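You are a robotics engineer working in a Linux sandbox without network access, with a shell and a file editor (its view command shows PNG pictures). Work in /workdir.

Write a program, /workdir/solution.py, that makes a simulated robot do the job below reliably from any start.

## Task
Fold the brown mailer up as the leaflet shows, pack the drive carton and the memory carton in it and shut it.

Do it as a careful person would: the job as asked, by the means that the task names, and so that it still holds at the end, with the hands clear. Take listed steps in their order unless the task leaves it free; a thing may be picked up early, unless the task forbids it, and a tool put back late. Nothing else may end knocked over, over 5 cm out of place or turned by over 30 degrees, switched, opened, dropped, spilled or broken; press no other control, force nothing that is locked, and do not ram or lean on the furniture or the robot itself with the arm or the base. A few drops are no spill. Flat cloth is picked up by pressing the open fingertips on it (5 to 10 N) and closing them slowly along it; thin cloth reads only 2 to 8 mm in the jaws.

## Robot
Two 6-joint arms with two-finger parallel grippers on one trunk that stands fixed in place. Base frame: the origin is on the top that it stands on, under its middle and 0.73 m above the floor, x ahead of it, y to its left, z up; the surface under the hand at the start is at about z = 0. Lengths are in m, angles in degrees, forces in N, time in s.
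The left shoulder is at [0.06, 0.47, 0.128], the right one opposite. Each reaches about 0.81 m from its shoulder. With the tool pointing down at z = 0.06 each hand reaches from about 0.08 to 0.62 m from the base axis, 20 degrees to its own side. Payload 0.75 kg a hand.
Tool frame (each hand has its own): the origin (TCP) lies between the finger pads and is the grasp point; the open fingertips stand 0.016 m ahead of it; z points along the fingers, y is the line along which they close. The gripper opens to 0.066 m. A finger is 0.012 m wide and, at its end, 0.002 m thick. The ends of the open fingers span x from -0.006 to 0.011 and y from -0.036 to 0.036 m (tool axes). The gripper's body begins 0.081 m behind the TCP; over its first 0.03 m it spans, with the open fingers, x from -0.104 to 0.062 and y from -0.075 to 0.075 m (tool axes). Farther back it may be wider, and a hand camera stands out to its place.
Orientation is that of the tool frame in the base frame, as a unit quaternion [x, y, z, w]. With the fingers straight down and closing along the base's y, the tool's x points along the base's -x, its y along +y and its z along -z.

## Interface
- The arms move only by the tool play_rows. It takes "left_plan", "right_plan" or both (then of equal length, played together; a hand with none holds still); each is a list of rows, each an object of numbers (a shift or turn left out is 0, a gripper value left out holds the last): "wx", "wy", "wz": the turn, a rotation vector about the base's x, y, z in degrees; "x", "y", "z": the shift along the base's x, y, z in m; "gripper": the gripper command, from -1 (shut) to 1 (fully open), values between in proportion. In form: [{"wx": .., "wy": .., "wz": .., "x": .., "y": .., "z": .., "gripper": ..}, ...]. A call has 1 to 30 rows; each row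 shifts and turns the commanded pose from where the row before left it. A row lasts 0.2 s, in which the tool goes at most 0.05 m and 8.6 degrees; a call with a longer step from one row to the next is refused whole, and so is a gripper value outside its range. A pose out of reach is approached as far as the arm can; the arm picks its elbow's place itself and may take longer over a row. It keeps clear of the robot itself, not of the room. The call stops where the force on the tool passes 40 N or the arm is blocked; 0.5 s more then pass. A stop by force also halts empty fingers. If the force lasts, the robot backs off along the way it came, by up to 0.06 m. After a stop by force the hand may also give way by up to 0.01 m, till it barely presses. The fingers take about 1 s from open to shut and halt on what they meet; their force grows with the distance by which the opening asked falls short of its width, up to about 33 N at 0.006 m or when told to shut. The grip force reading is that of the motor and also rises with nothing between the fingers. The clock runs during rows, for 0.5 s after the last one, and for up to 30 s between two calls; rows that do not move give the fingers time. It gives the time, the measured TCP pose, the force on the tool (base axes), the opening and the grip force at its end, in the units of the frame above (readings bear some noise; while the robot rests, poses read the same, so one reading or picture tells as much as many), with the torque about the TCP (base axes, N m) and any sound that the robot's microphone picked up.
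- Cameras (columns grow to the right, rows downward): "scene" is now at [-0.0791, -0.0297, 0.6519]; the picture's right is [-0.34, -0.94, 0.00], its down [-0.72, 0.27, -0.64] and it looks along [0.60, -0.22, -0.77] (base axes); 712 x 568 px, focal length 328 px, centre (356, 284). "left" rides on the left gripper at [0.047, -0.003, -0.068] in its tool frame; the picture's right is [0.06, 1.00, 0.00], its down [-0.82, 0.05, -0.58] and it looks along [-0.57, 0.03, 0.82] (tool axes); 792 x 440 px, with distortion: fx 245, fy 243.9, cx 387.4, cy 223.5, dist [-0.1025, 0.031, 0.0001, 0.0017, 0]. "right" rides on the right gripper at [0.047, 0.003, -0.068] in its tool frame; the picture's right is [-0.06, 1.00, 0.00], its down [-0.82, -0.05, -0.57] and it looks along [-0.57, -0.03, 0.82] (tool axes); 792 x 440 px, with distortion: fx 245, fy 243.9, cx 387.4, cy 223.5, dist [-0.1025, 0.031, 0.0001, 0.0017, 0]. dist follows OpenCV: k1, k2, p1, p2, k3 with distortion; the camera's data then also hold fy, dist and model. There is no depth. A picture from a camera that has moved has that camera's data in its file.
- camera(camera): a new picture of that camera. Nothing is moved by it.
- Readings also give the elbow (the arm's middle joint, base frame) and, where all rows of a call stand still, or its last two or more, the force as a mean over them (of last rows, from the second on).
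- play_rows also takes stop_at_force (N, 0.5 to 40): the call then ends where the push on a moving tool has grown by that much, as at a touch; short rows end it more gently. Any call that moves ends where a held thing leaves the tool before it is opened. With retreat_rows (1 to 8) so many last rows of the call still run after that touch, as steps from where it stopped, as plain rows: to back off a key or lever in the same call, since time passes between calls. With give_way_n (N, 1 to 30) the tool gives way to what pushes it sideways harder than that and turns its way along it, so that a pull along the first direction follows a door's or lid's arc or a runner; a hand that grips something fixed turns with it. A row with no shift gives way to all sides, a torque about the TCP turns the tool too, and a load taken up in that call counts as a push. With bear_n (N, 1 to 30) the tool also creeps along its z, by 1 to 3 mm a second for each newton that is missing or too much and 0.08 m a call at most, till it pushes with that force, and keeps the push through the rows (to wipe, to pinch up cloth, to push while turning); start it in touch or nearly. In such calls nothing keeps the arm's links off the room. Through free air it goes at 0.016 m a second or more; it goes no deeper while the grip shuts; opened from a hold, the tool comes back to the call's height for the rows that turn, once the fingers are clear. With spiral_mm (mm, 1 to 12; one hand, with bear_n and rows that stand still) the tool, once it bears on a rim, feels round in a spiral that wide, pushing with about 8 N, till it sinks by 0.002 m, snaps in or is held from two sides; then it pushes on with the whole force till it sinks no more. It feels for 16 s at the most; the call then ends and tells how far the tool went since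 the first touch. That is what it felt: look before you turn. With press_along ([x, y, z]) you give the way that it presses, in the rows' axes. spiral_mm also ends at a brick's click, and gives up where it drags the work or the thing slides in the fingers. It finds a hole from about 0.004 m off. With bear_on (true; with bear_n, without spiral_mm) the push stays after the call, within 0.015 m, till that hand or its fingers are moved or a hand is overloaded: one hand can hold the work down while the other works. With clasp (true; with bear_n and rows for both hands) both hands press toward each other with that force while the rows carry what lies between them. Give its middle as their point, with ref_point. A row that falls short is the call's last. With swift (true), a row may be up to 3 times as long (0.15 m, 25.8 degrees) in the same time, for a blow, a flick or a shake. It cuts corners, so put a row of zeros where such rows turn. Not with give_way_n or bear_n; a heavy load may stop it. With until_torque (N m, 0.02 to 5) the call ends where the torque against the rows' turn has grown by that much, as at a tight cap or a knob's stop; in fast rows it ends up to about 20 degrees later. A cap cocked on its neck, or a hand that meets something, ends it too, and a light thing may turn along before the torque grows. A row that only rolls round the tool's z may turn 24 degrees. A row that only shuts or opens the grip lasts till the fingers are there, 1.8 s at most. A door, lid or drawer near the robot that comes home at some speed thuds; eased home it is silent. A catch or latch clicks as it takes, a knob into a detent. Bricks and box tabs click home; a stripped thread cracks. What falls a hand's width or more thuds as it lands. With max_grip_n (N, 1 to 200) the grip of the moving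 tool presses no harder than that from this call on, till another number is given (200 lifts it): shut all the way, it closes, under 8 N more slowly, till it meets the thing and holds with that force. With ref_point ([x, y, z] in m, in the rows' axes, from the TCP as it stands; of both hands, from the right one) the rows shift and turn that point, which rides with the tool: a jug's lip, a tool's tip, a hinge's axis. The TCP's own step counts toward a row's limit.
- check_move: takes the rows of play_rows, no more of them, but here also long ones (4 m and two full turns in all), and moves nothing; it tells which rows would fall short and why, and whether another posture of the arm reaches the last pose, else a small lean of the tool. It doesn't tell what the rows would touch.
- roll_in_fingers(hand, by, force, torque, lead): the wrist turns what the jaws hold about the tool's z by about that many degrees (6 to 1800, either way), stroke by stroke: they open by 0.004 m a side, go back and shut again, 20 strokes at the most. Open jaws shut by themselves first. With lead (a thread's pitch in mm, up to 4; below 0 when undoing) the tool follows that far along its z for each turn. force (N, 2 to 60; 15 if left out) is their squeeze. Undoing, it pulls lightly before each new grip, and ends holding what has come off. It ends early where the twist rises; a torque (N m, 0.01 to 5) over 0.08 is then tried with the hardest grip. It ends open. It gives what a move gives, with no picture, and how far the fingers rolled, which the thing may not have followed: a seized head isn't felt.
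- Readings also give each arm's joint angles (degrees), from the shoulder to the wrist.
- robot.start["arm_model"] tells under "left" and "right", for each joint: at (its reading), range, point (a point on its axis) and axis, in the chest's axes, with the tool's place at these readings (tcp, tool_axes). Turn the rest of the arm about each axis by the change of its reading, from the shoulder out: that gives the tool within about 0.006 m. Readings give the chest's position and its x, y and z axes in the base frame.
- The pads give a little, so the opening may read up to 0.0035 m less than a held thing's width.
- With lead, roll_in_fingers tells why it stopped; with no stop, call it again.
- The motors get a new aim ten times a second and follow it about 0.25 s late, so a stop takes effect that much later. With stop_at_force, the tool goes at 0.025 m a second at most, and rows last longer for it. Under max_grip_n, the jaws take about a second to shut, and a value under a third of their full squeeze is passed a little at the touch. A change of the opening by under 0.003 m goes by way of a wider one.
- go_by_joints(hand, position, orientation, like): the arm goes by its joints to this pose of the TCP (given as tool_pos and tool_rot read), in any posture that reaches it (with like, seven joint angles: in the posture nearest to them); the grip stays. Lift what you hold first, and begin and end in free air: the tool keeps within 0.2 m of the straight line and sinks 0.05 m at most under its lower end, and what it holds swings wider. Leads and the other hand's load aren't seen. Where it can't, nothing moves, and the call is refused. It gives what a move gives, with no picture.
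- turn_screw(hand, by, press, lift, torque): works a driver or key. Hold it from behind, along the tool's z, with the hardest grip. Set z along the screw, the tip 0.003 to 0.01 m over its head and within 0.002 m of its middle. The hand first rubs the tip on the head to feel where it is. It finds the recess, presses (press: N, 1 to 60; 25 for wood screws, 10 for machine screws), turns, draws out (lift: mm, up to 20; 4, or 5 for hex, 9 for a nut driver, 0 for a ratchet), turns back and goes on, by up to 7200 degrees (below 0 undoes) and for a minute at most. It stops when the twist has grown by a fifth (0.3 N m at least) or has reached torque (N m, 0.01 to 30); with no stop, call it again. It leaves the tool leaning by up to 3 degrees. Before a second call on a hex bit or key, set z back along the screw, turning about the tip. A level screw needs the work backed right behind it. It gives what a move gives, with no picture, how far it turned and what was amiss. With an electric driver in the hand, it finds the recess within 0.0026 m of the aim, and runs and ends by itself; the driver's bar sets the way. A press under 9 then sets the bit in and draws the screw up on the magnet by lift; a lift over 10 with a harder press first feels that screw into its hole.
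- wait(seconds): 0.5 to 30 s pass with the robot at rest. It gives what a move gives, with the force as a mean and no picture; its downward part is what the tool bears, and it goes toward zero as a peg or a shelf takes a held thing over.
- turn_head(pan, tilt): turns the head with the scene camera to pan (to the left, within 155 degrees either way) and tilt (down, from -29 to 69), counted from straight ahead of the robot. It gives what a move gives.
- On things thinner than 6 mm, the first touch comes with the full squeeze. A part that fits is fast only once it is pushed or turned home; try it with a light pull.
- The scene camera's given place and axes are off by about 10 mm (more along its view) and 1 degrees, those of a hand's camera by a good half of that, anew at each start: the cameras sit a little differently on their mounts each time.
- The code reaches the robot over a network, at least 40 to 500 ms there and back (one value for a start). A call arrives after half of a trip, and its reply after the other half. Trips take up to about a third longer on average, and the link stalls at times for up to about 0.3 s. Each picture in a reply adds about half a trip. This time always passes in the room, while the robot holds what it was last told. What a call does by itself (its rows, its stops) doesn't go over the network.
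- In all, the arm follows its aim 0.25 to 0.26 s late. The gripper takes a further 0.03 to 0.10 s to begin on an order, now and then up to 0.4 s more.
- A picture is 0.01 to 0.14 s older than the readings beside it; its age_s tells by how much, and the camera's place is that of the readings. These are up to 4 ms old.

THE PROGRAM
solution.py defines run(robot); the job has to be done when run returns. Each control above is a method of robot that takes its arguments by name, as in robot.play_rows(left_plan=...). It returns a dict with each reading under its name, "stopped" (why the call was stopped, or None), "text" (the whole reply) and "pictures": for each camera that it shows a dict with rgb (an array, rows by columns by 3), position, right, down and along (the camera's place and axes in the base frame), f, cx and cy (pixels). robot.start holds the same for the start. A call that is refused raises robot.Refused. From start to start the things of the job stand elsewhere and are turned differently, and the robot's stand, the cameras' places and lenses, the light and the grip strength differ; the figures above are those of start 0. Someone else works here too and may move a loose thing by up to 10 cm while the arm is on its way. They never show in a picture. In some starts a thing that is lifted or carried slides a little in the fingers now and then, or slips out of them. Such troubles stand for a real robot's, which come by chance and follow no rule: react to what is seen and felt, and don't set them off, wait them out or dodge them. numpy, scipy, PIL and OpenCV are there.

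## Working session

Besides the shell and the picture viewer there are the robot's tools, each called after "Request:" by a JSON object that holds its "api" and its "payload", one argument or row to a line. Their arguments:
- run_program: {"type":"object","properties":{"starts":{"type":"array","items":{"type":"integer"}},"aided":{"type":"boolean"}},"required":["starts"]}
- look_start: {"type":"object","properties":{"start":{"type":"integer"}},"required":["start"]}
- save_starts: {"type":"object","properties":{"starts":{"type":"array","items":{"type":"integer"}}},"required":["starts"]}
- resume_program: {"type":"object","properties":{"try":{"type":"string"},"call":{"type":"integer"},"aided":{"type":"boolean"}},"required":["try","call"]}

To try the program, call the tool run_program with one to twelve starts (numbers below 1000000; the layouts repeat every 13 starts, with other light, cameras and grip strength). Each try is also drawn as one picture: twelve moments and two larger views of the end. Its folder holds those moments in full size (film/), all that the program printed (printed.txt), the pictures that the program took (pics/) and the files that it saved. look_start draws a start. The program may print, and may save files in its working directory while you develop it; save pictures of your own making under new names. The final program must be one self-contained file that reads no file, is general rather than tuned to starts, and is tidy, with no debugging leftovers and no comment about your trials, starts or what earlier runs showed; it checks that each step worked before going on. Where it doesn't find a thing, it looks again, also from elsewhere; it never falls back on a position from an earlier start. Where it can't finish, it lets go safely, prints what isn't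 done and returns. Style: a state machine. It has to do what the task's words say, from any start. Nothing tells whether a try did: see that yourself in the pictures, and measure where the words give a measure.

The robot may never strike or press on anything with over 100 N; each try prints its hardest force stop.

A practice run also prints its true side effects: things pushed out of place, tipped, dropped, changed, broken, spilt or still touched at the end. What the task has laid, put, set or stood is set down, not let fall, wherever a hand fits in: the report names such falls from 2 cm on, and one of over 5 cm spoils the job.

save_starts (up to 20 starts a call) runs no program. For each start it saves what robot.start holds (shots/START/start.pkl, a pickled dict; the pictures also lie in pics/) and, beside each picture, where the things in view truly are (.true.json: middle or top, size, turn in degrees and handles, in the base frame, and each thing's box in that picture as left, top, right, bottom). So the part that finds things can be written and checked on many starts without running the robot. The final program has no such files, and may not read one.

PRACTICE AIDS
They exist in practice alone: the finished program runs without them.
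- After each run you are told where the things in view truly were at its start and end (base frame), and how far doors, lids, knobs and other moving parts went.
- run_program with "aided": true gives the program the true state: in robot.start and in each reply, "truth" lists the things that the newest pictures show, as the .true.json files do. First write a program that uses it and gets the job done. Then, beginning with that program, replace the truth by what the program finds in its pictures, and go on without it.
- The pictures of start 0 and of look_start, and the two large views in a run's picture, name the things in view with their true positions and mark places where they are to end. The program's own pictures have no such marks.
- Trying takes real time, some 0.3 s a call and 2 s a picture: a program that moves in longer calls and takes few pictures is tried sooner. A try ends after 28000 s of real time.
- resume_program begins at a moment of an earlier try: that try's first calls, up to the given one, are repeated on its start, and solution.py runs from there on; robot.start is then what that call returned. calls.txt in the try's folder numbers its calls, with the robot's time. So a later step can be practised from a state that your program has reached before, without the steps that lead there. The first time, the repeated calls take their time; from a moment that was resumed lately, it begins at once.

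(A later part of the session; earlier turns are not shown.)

```bash
cd /workdir; sed -n 1,420p src/job.py
```

```text
# ---------------------------------------------------------------- the job
# Places are in mm here. They are written for the left side of the box and mirrored for the right.

HAND = {1: "left", -1: "right"}
MIRROR = np.diag([1.0, -1, 1, 1])
Carton = namedtuple("Carton", "hue length width height place")
CARTONS = {"drive carton": Carton(108, 104, 54, 18, 30), "memory carton": Carton(65, 88, 46, 17, -35)}
EAR = ("front ear", 1)                                          # the ear by which the blank is first gripped
DOWN = pointing(0, 90)
PLACE = {"x": 6, "y": 6, "yaw": 2}                              # how far a mailer on the table may be off
HELD = {"x": 7, "y": 6, "yaw": 3, "tilt": 3, "lift": 1.5, "roll": 1, "front": 3, "back": 4, "lid": 1.5}
TIPPED = {**HELD, "x": 18, "tilt": 9, "lift": 3, "front": 9, "back": 9}


def placed(position, rotation, point=TIP):
    """The pose of a hand that has a point of its own at the position."""
    return pose(np.asarray(position, float) / 1000 - rotation @ point, rotation)


def mirrored(frame, side):
    return frame if side > 0 else MIRROR @ frame @ MIRROR


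def fingertip(which, opening=OPEN):
    return TIP + [0, which * (opening / 2 + 0.001), 0]


def backed(tool, distance):
    return tool @ pose((0, 0, -distance / 1000))


def spot(panel, angles, point):
    """Where a point of the flat blank gets to when the creases are folded."""
    return apply(folded(panel, angles), np.asarray(point, float) / 1000) * 1000


def apart(a, b):
    """How far, at the most, the corners of two box frames lie from each other."""
    corners = np.array([(0.06, 0.1, 0), (-0.06, -0.1, 0), (0.06, -0.1, 0)])
    return np.linalg.norm(apply(a, corners) - apply(b, corners), axis=1).max() * 1000


def require(condition, problem):
    if not condition:
        raise Failed(problem)


class Job:
    """A state machine: each state is a method that checks its own work and names the next state."""

    def __init__(self, robot):
        self.rig = Rig(robot)
        self.arms = self.rig.arms
        self.eyes = Eyes(self.rig)
        self.shape = {"x": 280, "y": 40, "yaw": 0}      # what is known of the mailer
        self.side = -1                                  # the side that is being built
        self.holder = None                              # the hand that holds the mailer
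        self.ground = 0                                 # the height at which the left fingertip feels the table
        self.load = None                                # where the carton in the right hand was picked up
        self.clicks = Counter()                         # of the tabs, by side
        self.failures = Counter()
        self.failed = None
        self.to_do = ["front wall", "back wall", "right wall", "left wall", *CARTONS, "lid"]

    def run(self, state="survey"):
        while state != "done":
            state = self.step(state)
        print("Not done: " + ", ".join(self.to_do) if self.to_do else "The mailer is folded, packed and shut.")

    def step(self, state):
        try:
            return getattr(self, state)()
        except (Failed, self.rig.robot.Refused) as failure:
            print(f"{state}: {failure}")
            if state == "give_up":
                return "done"
            if state != "recover":
                self.failed = state
            self.failures[self.failed] += 1
            return "recover" if self.failures[self.failed] < 5 else "give_up"

    def done(self, part):
        if part in self.to_do:
            self.to_do.remove(part)

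    # ------------------------------------------------------------ tools of the states

    @property
    def box(self):
        return box_of(self.shape)

    def at(self, side, position, rotation, point=TIP):
        return self.box @ mirrored(placed(position, rotation, point), side)

    def over(self, side, position, heading, dip, point=TIP):
        """Like at, but heading and dip count from the table, however the box is tipped."""
        tipped = (turn(Z, -self.shape["yaw"]) @ self.box)[:3, :3]
        return self.at(side, position, mirrored(pose(rotation=tipped), side)[:3, :3].T @ pointing(heading, dip), point)

    @staticmethod
    def parked(side):
        return mirrored(placed((285, 285, 190), pointing(-40, 80)), side)

    def park(self, *sides):
        self.rig.move({HAND[side]: self.parked(side) for side in sides}, speed=0.2)

    def withdraw(self, side):
        """A hand lets go of the mailer, backs off and parks."""
        hand = HAND[side]
        arm = self.arms[hand]
        if 0.001 < arm.opening < 0.036:
            self.rig.move({}, grip={hand: 0.036}, hold=3, max_grip_n=200)
        away = backed(arm.tool, 70 * (arm.tool[2, 3] < 0.18))
        self.rig.move({hand: [away, pose(max(0.18 - away[2, 3], 0) * Z) @ away]}, speed=0.08, free=False)
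        self.park(side)

    def doubts(self, shape):
        """How badly a shape goes with the table under it and with the hand that holds it."""
        frames = frames_of(shape)
        heights = np.einsum("nj,nj->n", frames[PIECE_PANEL, 2, :3], PIECE_MIDDLE) + frames[PIECE_PANEL, 2, 3]
        misfits = [min(heights.min() - 0.0005, 0) / 0.003]
        if self.holder:
            grasp = self.grasp_of(shape)
            misfits += [*(apply(grasp, TIP) - apply(self.grasp, TIP)) / [0.005, 0.005, 0.004], *(grasp - self.grasp)[:3, 1] / 0.09]
        return np.array(misfits)

    def look(self, spread, expect=None, hands=(), scan=None):
        """Brings what is known of the mailer up to date; tells how far it lay from where it was thought to."""
        views = [self.eyes.view(name) for name in ("scene", *hands)]
        guess = {**self.shape, **(expect or {})}
        fits = [fit_shape(views, guess, spread, self.doubts)]
        if not self.holder and agreement(views, fits[0][0]) < 0.7:
            fits += [fit_shape(views, other, {**spread, **PLACE}, self.doubts) for other in hunt_shape(views[:1], guess, 120, 30)]
        shape = max(fits, key=lambda fit: fit[1])[0]
        for name, angles in (scan or {}).items():
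            shape[name] = max(angles, key=lambda angle: evidence(views, {**shape, name: angle}, 2) - abs(angle - guess.get(name, 0)) / 10)
        if scan:
            shape = fit_shape(views, shape, {**spread, **dict.fromkeys(scan, 3)}, self.doubts)[0]
        self.fit = agreement(views, shape)
        require(self.fit > 0.45, "the mailer is not seen")
        self.shape, self.views = shape, views
        self.feel_front()
        return apart(box_of(guess), self.box)

    def feel_front(self):
        """The jaws that hold the front wall tell its angle better than a picture."""
        if self.holder and self.held_panel == "front":
            x, _, z = self.arms[self.holder].tool[:3, 1] @ self.box[:3, :3]
            self.shape["front"] = np.degrees(np.arctan2(z, x) + np.pi / 2) % 180

    def approach(self, paths, spread=PLACE, **options):
        """Brings hands to their places by the mailer and makes sure that it still lies there."""
        self.rig.place(paths(), **{"tolerance": 0.003, **options})
        shifted = self.look(spread)
        require(shifted < 20, "the mailer has been moved")
        if shifted > 2:
            self.rig.place({hand: path[-1] if isinstance(path, list) else path for hand, path in paths().items()}, tolerance=0.003)

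    def hold(self, side, panel):
        """Notes that a hand holds a panel."""
        self.holder, self.held_panel, self.sink = HAND[side], panel, 0
        arm = self.arms[self.holder]
        if self.rig.miss(self.holder, arm.goal) > 0.007:
            self.rig.move({self.holder: arm.tool}, speed=0.05, free=False)
        self.feel_front()
        self.grasp = self.grasp_of(self.shape)

    def grasp_of(self, shape):
        """The holder's pose on the panel that it holds."""
        return np.linalg.inv(box_of(shape) @ folded(self.held_panel, shape)) @ self.arms[self.holder].tool

    def carry(self, speed=0.1, sink=None, **goal):
        """The holder leads the mailer into another posture, aiming so many mm (sink) into the table."""
        def panel(posture):
            return box_of(posture) @ folded(self.held_panel, posture)

        start = {name: self.shape.get(name, 0) for name in ("x", "y", "yaw", "tilt", "roll", "lift", "front")}
        start["lift"] -= max(self.sink, 0)
        self.sink = self.sink if sink is None else sink
        goal = {**start, "roll": 0, "lift": -self.sink, **goal}
        grasp = np.linalg.inv(panel(start)) @ self.arms[self.holder].goal
        path = [panel({name: start[name] + share * (goal[name] - start[name]) for name in start}) @ grasp
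                for share in np.linspace(0, 1, 5)[1:]]
        self.rig.move({self.holder: path}, speed, free=False, hold=2)
        require(self.arms[self.holder].opening > 0.001, "the mailer has slipped out")
        self.shape.update(goal, lift=max(goal["lift"], 0))

    def lean(self, force=15):
        """The holder presses the tipped mailer down, so that the table keeps it from sliding."""
        for _ in range(4):
            lack = force - self.arms[self.holder].force[2]
            if lack > 2 and self.sink < 22:
                self.carry(0.03, sink=self.sink + min(lack, 7))

    def tip(self, **goal):
        """Brings the mailer, lying on its back wall, to a tilt and its front wall to an angle."""
        for _ in range(5):
            self.carry(0.05, **goal)
            self.lean()
            self.look(TIPPED, {"back": goal["tilt"]} if self.side < 0 else {})
            if all(abs(self.shape[name] - goal[name]) < {"tilt": 3, "front": 2}[name] for name in goal):
                return
        raise Failed("the mailer does not lie on its back wall")

    # ------------------------------------------------------------ states

    def survey(self):
        """Finds the blank, and from its pictures the errors of the cameras and the joints."""
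        self.rig.settle()
        self.rig.move({HAND[side]: self.parked(side) for side in HAND}, speed=0.2, grip=dict.fromkeys(HANDS, OPEN))
        for pan, tilt in ((0, 60), (0, 50), (-20, 58), (20, 58)):
            self.rig.call("turn_head", pan=pan, tilt=tilt)
            scene = self.eyes.view("scene")
            blank = hunt_shape([scene], {"x": 280, "y": 40, "yaw": 0}, 180, 66)[0]
            scene.camera = self.eyes.register(scene, blank)
            if agreement([scene], blank) > 0.7:
                break
        else:
            raise Failed("the flat mailer is not found")
        views = [scene]
        for position, bearing in (((250, 150, 150), (-60, 55, -80)), ((320, 100, 100), (-10, 90, -70)),
                                  ((370, 230, 140), (-130, 55, -80)), ((360, 220, 140), (-90, 45, 30)),
                                  ((170, 90, 150), (-80, 55, 40)), ((245, 165, 110), (-30, 55, 100))):
            self.rig.move({HAND[side]: mirrored(placed(position, pointing(*bearing)), side) for side in HAND}, speed=0.2, hold=1)
            views += [self.eyes.view(hand) for hand in HANDS]
        self.park(1, -1)
        self.shape = self.eyes.calibrate(views, blank)
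        require(np.median([agreement([view], self.shape) for view in views]) > 0.6, "the pictures of the blank disagree")
        return "align"

    def align(self):
        """Slides the blank under two fingertips to where both arms work best."""
        goal = {"x": 255, "y": 65, "yaw": 15}

        def tip(side, shape, height):
            return box_of(shape) @ placed((0, side * 140, height), pointing(-side * 70 - 0.7 * shape["yaw"], 78))

        def pressing(side, shape):
            reach = np.linalg.norm((tip(side, shape, 0)[:3, 3] - self.arms[HAND[side]].points[0])[:2])
            return tip(side, shape, card[side] - 100 * reach ** 3)      # an arm is the softer the farther it reaches

        card = dict.fromkeys(HAND, 4.5)
        self.look(PLACE)
        for _ in range(7):
            off = {name: goal[name] - self.shape[name] for name in goal}
            if max(abs(off["x"]), abs(off["y"]), 2.5 * abs(off["yaw"])) < 12:
                return "grip_front" if self.shape.get("front", 0) > 25 else "raise_front" if self.shape.get(EAR, 0) > 17 else "lift_ear"
            self.approach(lambda: {HAND[side]: tip(side, self.shape, 25) for side in HAND}, grip=dict.fromkeys(HANDS, 0))
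            way = [{name: self.shape[name] + share * (off[name] + np.clip(0.3 * off[name], -6, 6)) for name in goal}
                   for share in np.linspace(0, 1, 4)]
            self.rig.move({HAND[side]: pressing(side, way[0]) for side in HAND}, speed=0.03)
            card = {side: apply(self.arms[hand].tool, TIP)[2] * 1000 for side, hand in HAND.items()}
            self.rig.move({HAND[side]: [pressing(side, shape) for shape in way[1:]] + [tip(side, way[-1], 25)] for side in HAND},
                          speed=0.05, free=False)
            self.look({"x": 12, "y": 12, "yaw": 4}, goal)
        raise Failed("the blank does not slide")

    def lift_ear(self):
        """The right hand pins the blank; a left fingertip bears on the edge of the front ear and raises it."""
        lower, pin, rod = fingertip(1), pointing(90, 55, 90), pointing(-149, 66, -90)
        edge, outward = np.array([112.0, 137, 0]), np.array([*cos_sin(31), 0])
        self.rig.move({"right": self.at(1, (-40, -60, 60), pin), "left": self.at(1, (90, 170, 80), pointing(-120, 75, -45))},
                      grip={"left": OPEN, "right": 0})
        self.rig.move({"right": self.at(1, (-35, 40, 30), pin), "left": self.at(1, edge + 12 * outward + 50 * Z, rod, lower)})
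        for _ in range(5):
            self.approach(lambda: {"right": self.at(1, (-33, 50, 20), pin), "left": self.at(1, edge + 10 * outward + 12 * Z, rod, lower)})
            radial = (apply(self.box, edge / 1000) - self.arms["left"].points[0]) * [1, 1, 0] @ self.box[:3, :3]
            radial /= np.linalg.norm(radial)
            push = -24 * (outward - 0.6 * (outward @ radial) * radial)
            self.rig.move({"right": self.at(1, (-33, 45, -15), pin), "left": self.at(1, edge + 10 * outward - 8 * Z, rod, lower)}, speed=0.04)
            self.ground = apply(self.arms["left"].tool, lower)[2] * 1000
            self.rig.move({"left": self.at(1, edge + push + (self.ground - 5.5) * Z, rod, lower)}, speed=0.04, free=False)
            self.rig.move({"left": [self.at(1, spot(EAR, {EAR: angle, "front": angle / 4}, edge) + share * push, rod, lower)
                                    for angle, share in ((0, 0.6), (15, 0.6), (30, 0.7), (46, 0.9))]}, speed=0.03, free=False)
            self.rig.move({"left": self.at(1, edge + 20 * outward + 35 * Z, rod, lower), "right": self.at(1, (-33, 45, 20), pin)},
                          speed=0.06, free=False)
            self.look({**PLACE, "front": 1}, {EAR: 28}, hands=["left"], scan={EAR: range(0, 50, 3)})
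            if self.shape[EAR] > 17:
                return "raise_front"
        raise Failed("the front ear does not come off the table")

    def raise_front(self):
        """The left hand slips a finger under the raised ear, grips it and creases the front wall by it."""
        lower, pin = fingertip(1), pointing(90, 55, 90)
        grasp = placed((88, 105, HALF), pointing(-120, 0, -90))
        scoop = (folded(EAR, {EAR: 58}) @ grasp)[:3, :3]

        def by_ear(front):
            return self.box @ folded(EAR, {EAR: min(80, 58 + 0.4 * front), "front": front}) @ grasp

        self.approach(lambda: {"left": self.at(1, (112, 165, 30), scoop, lower), "right": self.at(1, (0, -15, 30), pin)},
                      grip={"left": OPEN, "right": 0}, tolerance=0.006)
        self.rig.place({"left": self.at(1, (105, 160, self.ground + 6), scoop, lower), "right": self.at(1, (0, -15, 20), pin)}, tolerance=0.003)
        self.rig.move({"right": self.at(1, (0, -20, -15), pin)}, speed=0.05)
        self.rig.move({"left": [self.at(1, (x, y, self.ground + z), scoop, lower) for x, y, z in ((98, 135, 5), (87, 102, 8))]}, speed=0.05)
        self.rig.move({"left": by_ear(0)}, speed=0.025, grip={"left": 0}, free=False, hold=4)
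        require(self.arms["left"].opening > 0.001, "the front ear is not gripped")
        self.rig.move({"left": [by_ear(front) for front in (15, 30, 45, 60, 72, 85)]}, speed=0.06, free=False, hold=3)
        self.rig.move({"left": by_ear(55)}, speed=0.06, free=False)
        self.rig.move({}, grip={"left": 0.03}, hold=3)
        self.rig.move({"left": backed(by_ear(55), 70)}, speed=0.08, free=False)
        self.rig.move({"right": self.at(1, (0, -25, 40), pin)}, speed=0.06, free=False)
        self.rig.move({"right": self.at(1, (-40, -190, 130), pointing(40, 70)), "left": self.at(1, (80, 130, 120), pointing(-90, 85))})
        self.look({**PLACE, "front": 6, EAR: 6}, {"front": 44, EAR: 46}, scan={"front": range(0, 70, 4)})
        require(self.shape["front"] > 25, "the front wall does not stay up")
        self.done("front wall")
        return "grip_front"

    def grip_front(self):
        """The left hand takes the front wall upright between its jaws; it holds the mailer by it from now on."""
        def astride(front, depth=0):
            return self.box @ folded("front", {"front": front}) @ placed((75 + depth, 45, HALF), turn(Y, 90)[:3, :3] @ pointing(-90, 63))

        slope = np.clip(self.shape["front"] + 8, 50, 90)
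        self.approach(lambda: {"left": [backed(astride(slope, 10), 90), backed(astride(slope, 10), 62)]}, grip={"left": 0.05})
        self.rig.move({"left": astride(slope, 10)}, speed=0.06)
        self.rig.move({"left": astride(slope)}, speed=0.02, grip={"left": 0.012}, hold=2)
        self.rig.move({}, grip={"left": 0}, hold=4)
        require(0.001 < self.arms["left"].opening < 0.004, "the front wall is not gripped")
        self.rig.move({"left": [astride(front) for front in np.linspace(slope, 90, 4)[1:]]}, speed=0.06, free=False, hold=2)
        self.look({**PLACE, "front": 1}, {"front": 90})
        self.hold(1, "front")
        return "raise_back"

    def raise_back(self):
        """The right hand pins the back wall while the left tips the floor up and over against it."""
        pin = pointing(-30, 50, -30)
        self.carry(x=360, y=60, yaw=4)
        self.look(HELD)
        flat = dict(self.shape)
        self.rig.place({"right": [self.at(-1, (-114, 130, 90), pin), self.at(-1, (-114, 80, 20), pin)]}, grip={"right": 0}, tolerance=0.003)
        self.rig.move({"right": self.at(-1, (-112, 82, -12), pin)}, speed=0.04)
        self.carry(tilt=50, front=50)
        self.carry(tilt=95, front=30, sink=8)
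        self.lean()
        self.rig.move({"right": [box_of(flat) @ mirrored(placed(position, pin), -1)
                                 for position in ((-118, 84, 10), (-170, 140, 20), (-150, 230, 90))]}, speed=0.08, free=False)
        self.carry(tilt=120)
        self.carry(tilt=60, front=50, sink=0, x=375)
        self.carry(tilt=0, front=90)
        self.carry(x=299, yaw=0)
        self.look({**HELD, "back": 3}, {"back": 53}, scan={"back": range(0, 80, 2)})
        require(self.shape["back"] > 34, "the back wall does not stay up")
        self.done("back wall")
        return "fold_ears"

    def fold_ears(self):
        """The free hand pushes the two ears of its side far round, so that they stay about square."""
        side = self.side
        ears = [("back ear", side), ("front ear", side)][::side]
        for _ in range(3):
            for ear in dropwhile(lambda ear: self.shape.get(ear, 0) > 66, ears):
                self.push_ear(ear[0])
            self.rig.move({HAND[side]: self.at(side, (0, 205, 75), pointing(-90, 80))}, grip={HAND[side]: OPEN}, hold=2)
            self.look(HELD, dict.fromkeys(ears, 78), hands=[HAND[side]])
            for ear in ears:
                self.shape[ear] = max(range(0, 140, 4), key=lambda angle: brown_cover(self.views[1], {**self.shape, ear: angle}, ear))
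            if min(self.shape[ear] for ear in ears) > 66:
                self.rig.move({HAND[side]: self.at(side, (40, 250, 120), pointing(-90, 70))}, grip={HAND[side]: 0})
                return "lay_back"
        raise Failed(f"the ears on the {HAND[side]} do not stay folded")

    def push_ear(self, name):
        side, hand = self.side, HAND[self.side]
        wall, way = ("front", 1) if name == "front ear" else ("back", -1)

        def tip(angle):
            return spot((name, 1), {wall: self.shape[wall], (name, 1): angle}, (way * 96, 133, -3))

        def finger(angle):
            swing = 25 * np.clip(angle / 90, 0, 1) * (self.shape["back"] > 70)
            return pointing(-90, 45, -90) if way > 0 else pointing(-100 - swing, 42, -90)

        behind = tip(-25) + 14 * min(way, 0) * X
        self.rig.place({hand: [self.at(side, behind + (0, 45, 20), finger(0)), self.at(side, behind + 3 * Z, finger(0))]},
                       tolerance=0.004, grip={hand: 0})
        self.rig.place({hand: [self.at(side, tip(angle), finger(angle)) for angle in (0, 30, 60, 90, 120, 155)]}, speed=0.08, tolerance=0.004)
        self.rig.move({hand: [self.at(side, tip(100), finger(100)), self.at(side, (way * 25, 170, 50), finger(0))]}, speed=0.1, free=False)

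    def lay_back(self):
        """Tips the mailer onto its back wall, short of square: the ears then stand clear of the side wall's crease."""
        if self.side < 0:
            self.carry(tilt=45, front=70, sink=-8, x=390, y=60, yaw=3)
            self.carry(tilt=88, front=78, sink=-10, x=410)
            self.carry(0.05, sink=6)
            self.look(TIPPED, {"back": 88})
            require(self.shape["tilt"] > 70, "the mailer does not tip onto its back wall")
            self.lean()
            self.tip(tilt=80, front=80)
        else:
            self.carry(tilt=86, sink=4, x=399)
            self.look(HELD)
        return "raise_side"

    def raise_side(self):
        """A fingertip sweeps the side wall up against the ears."""
        side = self.side
        hand = HAND[side]

        def behind(angle, reach):
            cos, sin = cos_sin(angle)
            return 37, 98 + reach * cos + 6 * sin, HALF + reach * sin - 6 * cos

        self.rig.place({hand: [self.over(side, (100, 220, 40), -100, 60), self.over(side, (100, 260, -30), -115, 60),
                               self.over(side, (35, 200, -25), -115, 60)]}, grip={hand: 0}, tolerance=0.004)
        self.rig.move({hand: [self.over(side, behind(angle, reach), heading, dip) for angle, reach, heading, dip in (
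            (0, 100, -115, 60), (20, 100, -115, 60), (40, 100, -115, 60), (60, 95, -105, 50), (88, 85, -105, 50))]}, speed=0.06, free=False)
        self.rig.move({hand: self.over(side, (35, 175, 70), -100, 55)})
        self.look({**HELD, ("outer", side): 6}, {("outer", side): 52, ("front ear", side): 87, ("back ear", side): 87},
                  scan={("outer", side): range(0, 90, 4)})
        require(self.shape["outer", side] > 30, f"the {hand} side wall does not stay up")
        return "roll_inner"

    def span(self, outer, inner, x=-5, dip=22):
        """The pose and opening that put the working hand's fingertips at two (y, z) places in the box."""
        gap = np.subtract(outer, inner)
        opening = (np.hypot(*gap) - 2) / 1000
        return self.over(self.side, (x, *inner), np.degrees(np.arctan2(gap[1], gap[0])), dip, fingertip(-1, opening)), opening
```

```bash
cd /workdir; sed -n 420,740p src/job.py
```

```text
        return self.over(self.side, (x, *inner), np.degrees(np.arctan2(gap[1], gap[0])), dip, fingertip(-1, opening)), opening

    def stroke(self, spans, exact=False, **options):
        hand = HAND[self.side]
        poses, openings = map(list, zip(*spans))
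        if exact:
            self.rig.place({hand: poses}, grip={hand: openings}, **options)
        else:
            self.rig.move({hand: poses}, grip={hand: openings}, free=False, **options)

    def roll_inner(self):
        """One finger keeps the outer wall upright while the other rolls the inner wall over and down to its slots."""
        side = self.side
        hand, outer, top, inner = HAND[side], ("outer", side), ("top", side), ("inner", side)
        spread = {**HELD, outer: 3, top: 8, inner: 8}
        clicks = self.rig.clicks
        self.stroke([(self.over(side, position, heading, dip), 0.05) for position, heading, dip in (
            ((20, 190, 40), -95, 55), ((20, 200, 40), -70, 68), ((0, 200, 40), -35, 55))]
                    + [self.span((212, 26), (172, 58), dip=30)], exact=True, tolerance=0.003)
        to_come = 91 - self.shape["tilt"]       # each degree of tilt brings the wall a millimetre along the fingers
        self.stroke([self.span((174, 39), (135, 72), dip=27), self.span((139, 45 + to_come), (102, 81 + to_come))], speed=0.06)
        self.shape.update({outer: 89, top: 4, inner: 3, ("front ear", side): 90, ("back ear", side): 90})
        self.tip(tilt=90, **({"front": 85} if side < 0 else {}))
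        self.stroke([self.span((122, 48), (85, 84)), self.span((102, 50), (64, 85)), self.span((100, 46), (54, 72))], speed=0.04)
        self.look(spread, {top: 60, inner: 13})
        self.stroke([self.span((100, 38), (54, 56)), self.span((100, 25), (63, 35), -12, 26)], speed=0.04)
        self.look(spread, {top: 80, inner: 40})
        self.stroke([self.span((101, 12), (76, 12), -18, 28)], exact=True, speed=0.04, tolerance=0.002)
        self.stroke([self.span((101, 22), (84, 22), -18, 28), self.span((101, 32), (88.5, 32), -18, 28)], speed=0.015)
        self.look(spread, {outer: 90, top: 78, inner: 100})
        if self.rig.clicks < clicks + 2:
            self.seat_tabs()
        self.clicks[side] += self.rig.clicks - clicks
        self.shape.update({outer: 90, top: 80, inner: 100})
        return "hand_over" if side < 0 else "leave_wall"

    def seat_tabs(self):
        """Squeezes the double wall, then leans on it with a light grip: its foot swings over the slots."""
        hand = HAND[self.side]
        self.rig.move({}, grip={hand: 0}, hold=5)
        self.rig.move({}, grip={hand: 0}, hold=5, max_grip_n=10)
        upright, pivot = self.arms[hand].tool, apply(self.box, (0, self.side * 0.094, 0.045))
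        self.rig.move({hand: [turn(self.side * self.box[:3, 0], angle, pivot) @ upright for angle in (5, 10, 15, 19)]},
                      speed=0.02, hold=2, free=False)
        self.rig.move({hand: upright}, grip={hand: 0.02}, hold=3, free=False, max_grip_n=200)

    def hand_over(self):
        """The right hand takes the finished right wall, and stands the mailer up for its left side."""
        self.rig.place({"right": self.over(-1, (-10, 94.5, 14), 0, 30)}, grip={"right": 0.024}, speed=0.06)
        self.rig.move({}, grip={"right": 0}, hold=5)
        require(0.006 < self.arms["right"].opening < 0.012, "the right wall is not double")
        self.rig.move({}, grip={"left": 0.05}, hold=3)
        self.rig.move({"left": backed(self.arms["left"].tool, 80)}, speed=0.08)
        self.rig.move({"left": [self.over(1, (80, 130, 100), -30, 50), self.parked(1)]})
        self.holder = None
        self.look(HELD)
        self.hold(-1, "floor")
        self.carry(tilt=0, sink=2, x=309, y=0, yaw=0)
        self.look(HELD)
        self.done("right wall")
        self.side = 1
        return "fold_ears"

    def take_wall(self):
        """The right hand takes the finished right wall from above, and brings the box back to the middle."""
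        grip = lambda: self.at(-1, (-10, 94.5, 14), pointing(0, 120))
        self.approach(lambda: {"right": [backed(grip(), 150), backed(grip(), 80)]}, grip={"right": 0.045})
        self.rig.place({"right": grip()}, speed=0.06, tolerance=0.003)
        self.rig.move({}, grip={"right": 0}, hold=5)
        require(0.006 < self.arms["right"].opening < 0.012, "the right wall is not gripped")
        self.look(HELD)
        self.hold(-1, "floor")
        if "left wall" not in self.to_do:
            return "set_down"
        self.carry(tilt=0, sink=2, x=309, y=0, yaw=0)
        self.look(HELD)
        return "fold_ears"

    def leave_wall(self):
        """The left hand backs off the finished left wall."""
        self.rig.move({}, grip={"left": 0.055}, hold=2)
        self.look(HELD)
        self.rig.move({"left": [self.over(1, (-5, 95, 35), -5, 28), self.over(1, (15, 95, 90), -5, 30)]}, speed=0.08)
        self.rig.move({"left": [self.over(1, (25, 150, 95), -20, 40), self.over(1, (60, 230, 60), -50, 65)]}, speed=0.1)
        self.look(HELD)
        self.done("left wall")
        return "set_down"

    def set_down(self):
        """Stands the folded box on the table and lets go of it."""
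        self.carry(tilt=0, sink=3, x=255, y=0, yaw=0)
        self.rig.move({}, grip={"right": 0.055}, hold=3)
        self.rig.move({"right": backed(self.arms["right"].tool, 80)}, speed=0.08)
        self.rig.move({"right": self.at(-1, (60, 200, 150), pointing(-60, 75))})
        self.holder = None
        self.look({"x": 10, "y": 8, "yaw": 3, "back": 2, "front": 1}, {"lift": 0, "roll": 0, "tilt": 0, "back": 85, "front": 84, "lid": 0})
        return "press_tabs"

    def press_tabs(self):
        """Presses down each side wall whose tabs have not been heard to click."""
        for side, hand in HAND.items():
            for x in (30, 15):
                if self.clicks[side] >= 2:
                    break
                clicks, finger = self.rig.clicks, pointing(-90, 80)
                self.approach(lambda: {hand: [self.at(side, (60, 170, 130), finger), self.at(side, (x, 93, 110), finger),
                                              self.at(side, (x, 93, 76), finger)]}, grip={hand: 0}, tolerance=0.0015)
                self.rig.move({hand: self.at(side, (x, 93, 50), finger)}, speed=0.03, hold=2)
                self.rig.move({hand: [self.at(side, (x, 93, 100), finger), self.at(side, (60, 200, 150), finger)]}, speed=0.08, free=False)
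                self.clicks[side] += self.rig.clicks - clicks
            require(self.clicks[side] >= 2, f"the tabs of the {hand} wall do not click")
        return "fetch"

    def locate(self, carton, camera):
        place = find_carton(self.eyes.view(camera), carton, 0.004)
        return None if place is None else place @ turn(Z, 180 * (abs((yaw_of(place) - 30 + 180) % 360 - 180) > 90))

    def search(self, name):
        """Looks for a carton from the head, then from the right hand at one lookout after another."""
        place = self.locate(CARTONS[name], "scene")
        for position, heading in (((260, -330, 190), 0), ((290, -20, 170), 0), ((230, -200, 200), 80), ((400, -330, 170), 30)):
            if place is None:
                self.rig.move({"right": placed(position, pointing(heading, 100))}, hold=1)
                place = self.locate(CARTONS[name], "right")
        require(place is not None, f"the {name} is not found")
        return place

    def in_box(self, carton, place):
        """Whether a carton's place lies within the walls of the box."""
        corners = np.array([(x, y, 0) for x in (-0.5, 0.5) for y in (-0.5, 0.5)]) * [carton.length, carton.width, 0] / 1000
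        return place is not None and (np.abs(apply(np.linalg.inv(self.box) @ place, corners))[:, :2] < [0.066, 0.095]).all()

    def fetch(self):
        """The right hand picks the next carton up."""
        self.park(1, -1)
        self.look({**PLACE, "back": 2})
        if apart(self.box, on_table(0.255, 0, 0)) > 45:
            return "take_wall"
        name = self.to_do[0]
        if name not in CARTONS:
            return "fold_wings"
        carton, place = CARTONS[name], self.search(name)
        for height in (130, 60, 60, 60):
            self.rig.place({"right": place @ placed((5, 0, height), DOWN)}, grip={"right": OPEN}, tolerance=0.003)
            before, place = place, self.locate(carton, "right")
            require(place is not None, f"the {name} has been moved")
            if self.in_box(carton, place):
                self.done(name)
                self.withdraw(-1)
                return "fetch"
            if height < 100 and apart(before, place) < 12:
                break
        self.rig.place({"right": place @ placed((15, 0, 30), DOWN)})
        self.rig.move({"right": place @ placed((15, 0, 6), DOWN)}, speed=0.06)
        self.rig.move({}, grip={"right": 0}, hold=5)
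        self.load = place
        require(self.is_loaded(), f"the {name} is not gripped")
        self.rig.move({"right": place @ placed((15, 0, 120), DOWN)})
        return "stow"

    def is_loaded(self):
        return self.load is not None and abs(self.arms["right"].opening * 1000 + 2 - CARTONS[self.to_do[0]].width) < 4

    def stow(self):
        """The right hand sets the carton down in the box, and sees that it lies there."""
        name = self.to_do[0]
        carton = CARTONS[name]
        inside = lambda x, z: self.at(1, (x, carton.place, z), DOWN)
        self.rig.move({"right": self.at(1, (40, -150, 125), pointing(25, 90))})
        require(self.is_loaded(), f"the {name} has slipped out")
        self.approach(lambda: {"right": [inside(30, 100), inside(15, 82)]}, tolerance=0.0015)
        require(self.is_loaded(), f"the {name} has slipped out")
        self.rig.move({"right": inside(15, 40)}, speed=0.05)
        self.rig.place({"right": inside(13, 17)}, speed=0.05)
        self.rig.place({"right": inside(4, 12)}, speed=0.03, tolerance=0.003)      # up to the back wall, clear of the flap's way
        self.rig.move({}, grip={"right": carton.width / 1000 + 0.006}, hold=4)
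        self.load = None
        self.rig.move({"right": [inside(15, 50), inside(30, 110)]}, speed=0.08, hold=1)
        self.look(PLACE)
        packed = self.in_box(carton, self.locate(carton, "right"))
        self.rig.move({"right": self.at(-1, (40, 170, 150), pointing(-30, 80))})
        require(packed, f"the {name} does not lie in the box")
        self.done(name)
        return "fetch"

    def put_back(self):
        """Sets the carton in the right hand down where it was picked up."""
        self.rig.move({"right": pose(0.08 * Z) @ self.arms["right"].tool}, speed=0.08)
        self.rig.move({"right": self.load @ placed((15, 0, 120), DOWN)})
        self.rig.place({"right": self.load @ placed((15, 0, 8), DOWN)}, speed=0.06, tolerance=0.003)
        self.rig.move({}, grip={"right": OPEN}, hold=4)
        self.load = None

    def on_wing(self, side, wing, lid, back, reach=31):
        cos, sin = cos_sin(10)
        grasp = placed((-197, 86.8 + reach, HALF), np.array([[sin, 0, cos], [cos, 0, -sin], [0, 1, 0]]))
        return self.box @ mirrored(folded(("wing", 1), {"back": back, "lid": lid, ("wing", 1): wing}) @ grasp, side)

    def fold_wings(self):
        """Each hand grips a wing of the lid and folds it; together they lead the wings into the box."""
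        self.look({**PLACE, "back": 2, "lid": 1})
        back = lambda: self.shape["back"] + self.shape["lid"]
        self.approach(lambda: {HAND[side]: [backed(self.on_wing(side, 0, 0, back(), 60), 110), backed(self.on_wing(side, 0, 0, back()), 45)]
                               for side in HAND}, grip=dict.fromkeys(HANDS, 0.04))
        self.rig.place({HAND[side]: self.on_wing(side, 0, 0, back()) for side in HAND}, speed=0.08, tolerance=0.003)
        self.rig.move({}, grip=dict.fromkeys(HANDS, 0), hold=5)
        require(min(arm.opening for arm in self.arms.values()) > 0.001, "the lid's wings are not gripped")
        self.shape.update(x=232, y=0, yaw=0)
        for rows, speed in ((((0, 0, back()), (25, 0, 84), (50, 0, 84), (72, 0, 84), (94, 0, 84)), 0.08),
                            (((94, 20, 88), (93, 35, 88), (91, 55, 88)), 0.06)):
            self.rig.move({HAND[side]: [self.on_wing(side, *row) for row in rows] for side in HAND}, speed, free=False, hold=1)
        self.look({**PLACE, "back": 1, "lid": 4}, {"back": 87, "lid": 57, ("wing", 1): 88, ("wing", -1): 88})
        require(self.shape["lid"] > 48, "the wings do not go into the box")
        return "fold_flap"

    def leave_wing(self, side):
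        hand = HAND[side]
        self.rig.move({}, grip={hand: 0.036}, hold=3)
        behind = backed(self.arms[hand].goal, 38)
        self.rig.move({hand: behind}, speed=0.06, free=False)
        self.rig.move({hand: pose(side * 0.07 * self.box[:3, 1]) @ behind})

    def on_lid(self, lid, gap):
        return self.at(-1, spot("lid", {"back": 89, "lid": lid}, (-157, 0, -gap)), pointing(-70, 55))

    def on_flap(self, flap, lid, twist=0):
        """The left hand's grip on the flap's end, turned by so many degrees more than the flap."""
        cos, sin = cos_sin(35)
        grip = np.array([-273, 72, HALF])
        grasp = turn(Y, twist, grip / 1000) @ placed(grip, np.array([[cos, 0, -sin], [-sin, 0, -cos], [0, 1, 0]]))
        return self.box @ folded("flap", {"back": 89, "lid": lid, "flap": flap}) @ grasp

    def flap_in_hand(self):
        """The flap's angle, from where the left fingertips are beside the lid."""
        x, _, z = apply(np.linalg.inv(self.box @ folded("lid", self.shape)) @ self.arms["left"].tool, TIP) * 1000
        return np.degrees(np.arctan2(z - HALF, PANELS["flap"][2][0] - x))

    def fold_flap(self):
        """The left hand grips the tuck flap and bends it under the lid, while a right fingertip bears on the lid."""
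        self.leave_wing(1)
        self.hold(-1, "floor")
        self.carry(0.06, x=235, y=5, yaw=-22)
        self.holder = None
        self.rig.move({"left": self.at(1, (40, 190, 170), pointing(-130, 35))}, grip={"left": 0.05})
        self.look({"x": 10, "y": 10, "yaw": 5, "back": 1, "lid": 3})
        lid = self.shape["lid"] + self.shape["back"] - 89
        self.rig.place({"left": [pose(gap * self.box[:3, 1]) @ self.on_flap(0, lid) for gap in (0.08, 0.03)]}, tolerance=0.003)
        self.rig.place({"left": self.on_flap(0, lid)}, speed=0.08)
        self.rig.move({}, grip={"left": 0}, hold=5)
        require(self.arms["left"].opening > 0.001, "the tuck flap is not gripped")
        self.leave_wing(-1)
        self.rig.place({"right": [self.at(-1, (60, 170, 190), pointing(-120, 55)), self.on_lid(lid, 70), self.on_lid(lid, 12)]}, grip={"right": 0})
        self.rig.move({"right": self.on_lid(54, -4)}, speed=0.04)
        self.rig.move({"left": [self.on_flap(flap, 54, flap / 8) for flap in (20, 40, 60, 80)]}, speed=0.08, free=False, hold=1)
        for twist in (12, 18, 24):
            self.rig.move({"left": self.on_flap(104, 54, twist), "right": self.on_lid(54, -4)}, speed=0.04, free=False, hold=2)
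            self.look({**PLACE, "back": 1, "lid": 3}, {"flap": 100})
            self.shape["flap"], self.twist = self.flap_in_hand(), twist
            if self.shape["flap"] > 98:
                return "shut_lid"
        raise Failed("the tuck flap does not bend under the lid")

    def shut_lid(self):
        """Both hands lower the lid until the flap is behind the front wall; then a fingertip presses it home."""
        press = pointing(-100, 40)
        self.rig.move({"left": [self.on_flap(104, lid, self.twist) for lid in (62, 69)],
                       "right": [self.on_lid(lid, -4) for lid in (62, 69)]}, speed=0.03, free=False, hold=2)
        self.rig.move({"left": self.on_flap(94, 69), "right": self.on_lid(72, -5)}, speed=0.03, free=False, grip={"left": 0.01}, hold=3)
        self.rig.move({"left": backed(self.on_flap(94, 69), 45)}, speed=0.05, free=False)
        self.rig.move({"right": self.on_lid(82, -6)}, speed=0.03, free=False, hold=1)
        self.look({**PLACE, "back": 1, "lid": 5}, {"lid": 78}, scan={"flap": range(30, 110, 5)})
        self.rig.place({"left": [self.at(1, (60, 130, 130), press), self.at(1, (40, 60, 115), press)]}, grip={"left": 0}, tolerance=0.004)
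        self.rig.move({"left": self.at(1, (42, 60, 56), press)}, speed=0.04, hold=3)
        self.rig.move({"left": self.at(1, (42, 60, 100), press), "right": self.at(-1, (-25, 0, 110), pointing(-70, 55))}, speed=0.05, free=False)
        self.park(1, -1)
        self.look({**PLACE, "lid": 5}, {"lid": 93, "flap": 84})
        require(self.shape["lid"] > 85, "the lid does not stay shut")
        self.done("lid")
        return "done"

    def clear_hands(self):
        """Takes away the hands that do not hold the mailer."""
        if self.holder and self.arms[self.holder].opening < 0.001:
            self.holder = None
        if self.is_loaded():
            self.put_back()
        self.load = None
        for side, hand in HAND.items():
            if hand != self.holder:
                self.withdraw(side)

    def recover(self):
        """Clears the hands, looks afresh, and picks the state to go on from."""
        self.clear_hands()
        if self.failed == "survey":
            return "survey"
        if self.holder:
            self.look(TIPPED)
            if self.failed in ("raise_side", "roll_inner"):
                return "raise_side"
            if self.failed in ("hand_over", "leave_wall", "set_down"):
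                return self.failed
            self.carry(tilt=0, front=90, sink=0, x=299, y=60 * (self.side < 0), yaw=0)
            self.look({**HELD, "back": 6})
            return "fold_ears" if self.shape.get("back", 0) > 30 else "raise_back"
        if "right wall" in self.to_do:
            self.look({**PLACE, "front": 6, EAR: 6}, {"tilt": 0, "lift": 0, "roll": 0}, scan={"front": range(0, 70, 4), EAR: range(0, 60, 4)})
            return "align"
        self.look({**PLACE, "lid": 5})
        return "take_wall" if "left wall" in self.to_do else "press_tabs"

    def give_up(self):
        """Sets down what the hands hold, and takes them away."""
        self.clear_hands()
        if self.holder:
            self.carry(tilt=0, sink=0, x=280)
            self.holder = None
            self.clear_hands()
        return "done"
```

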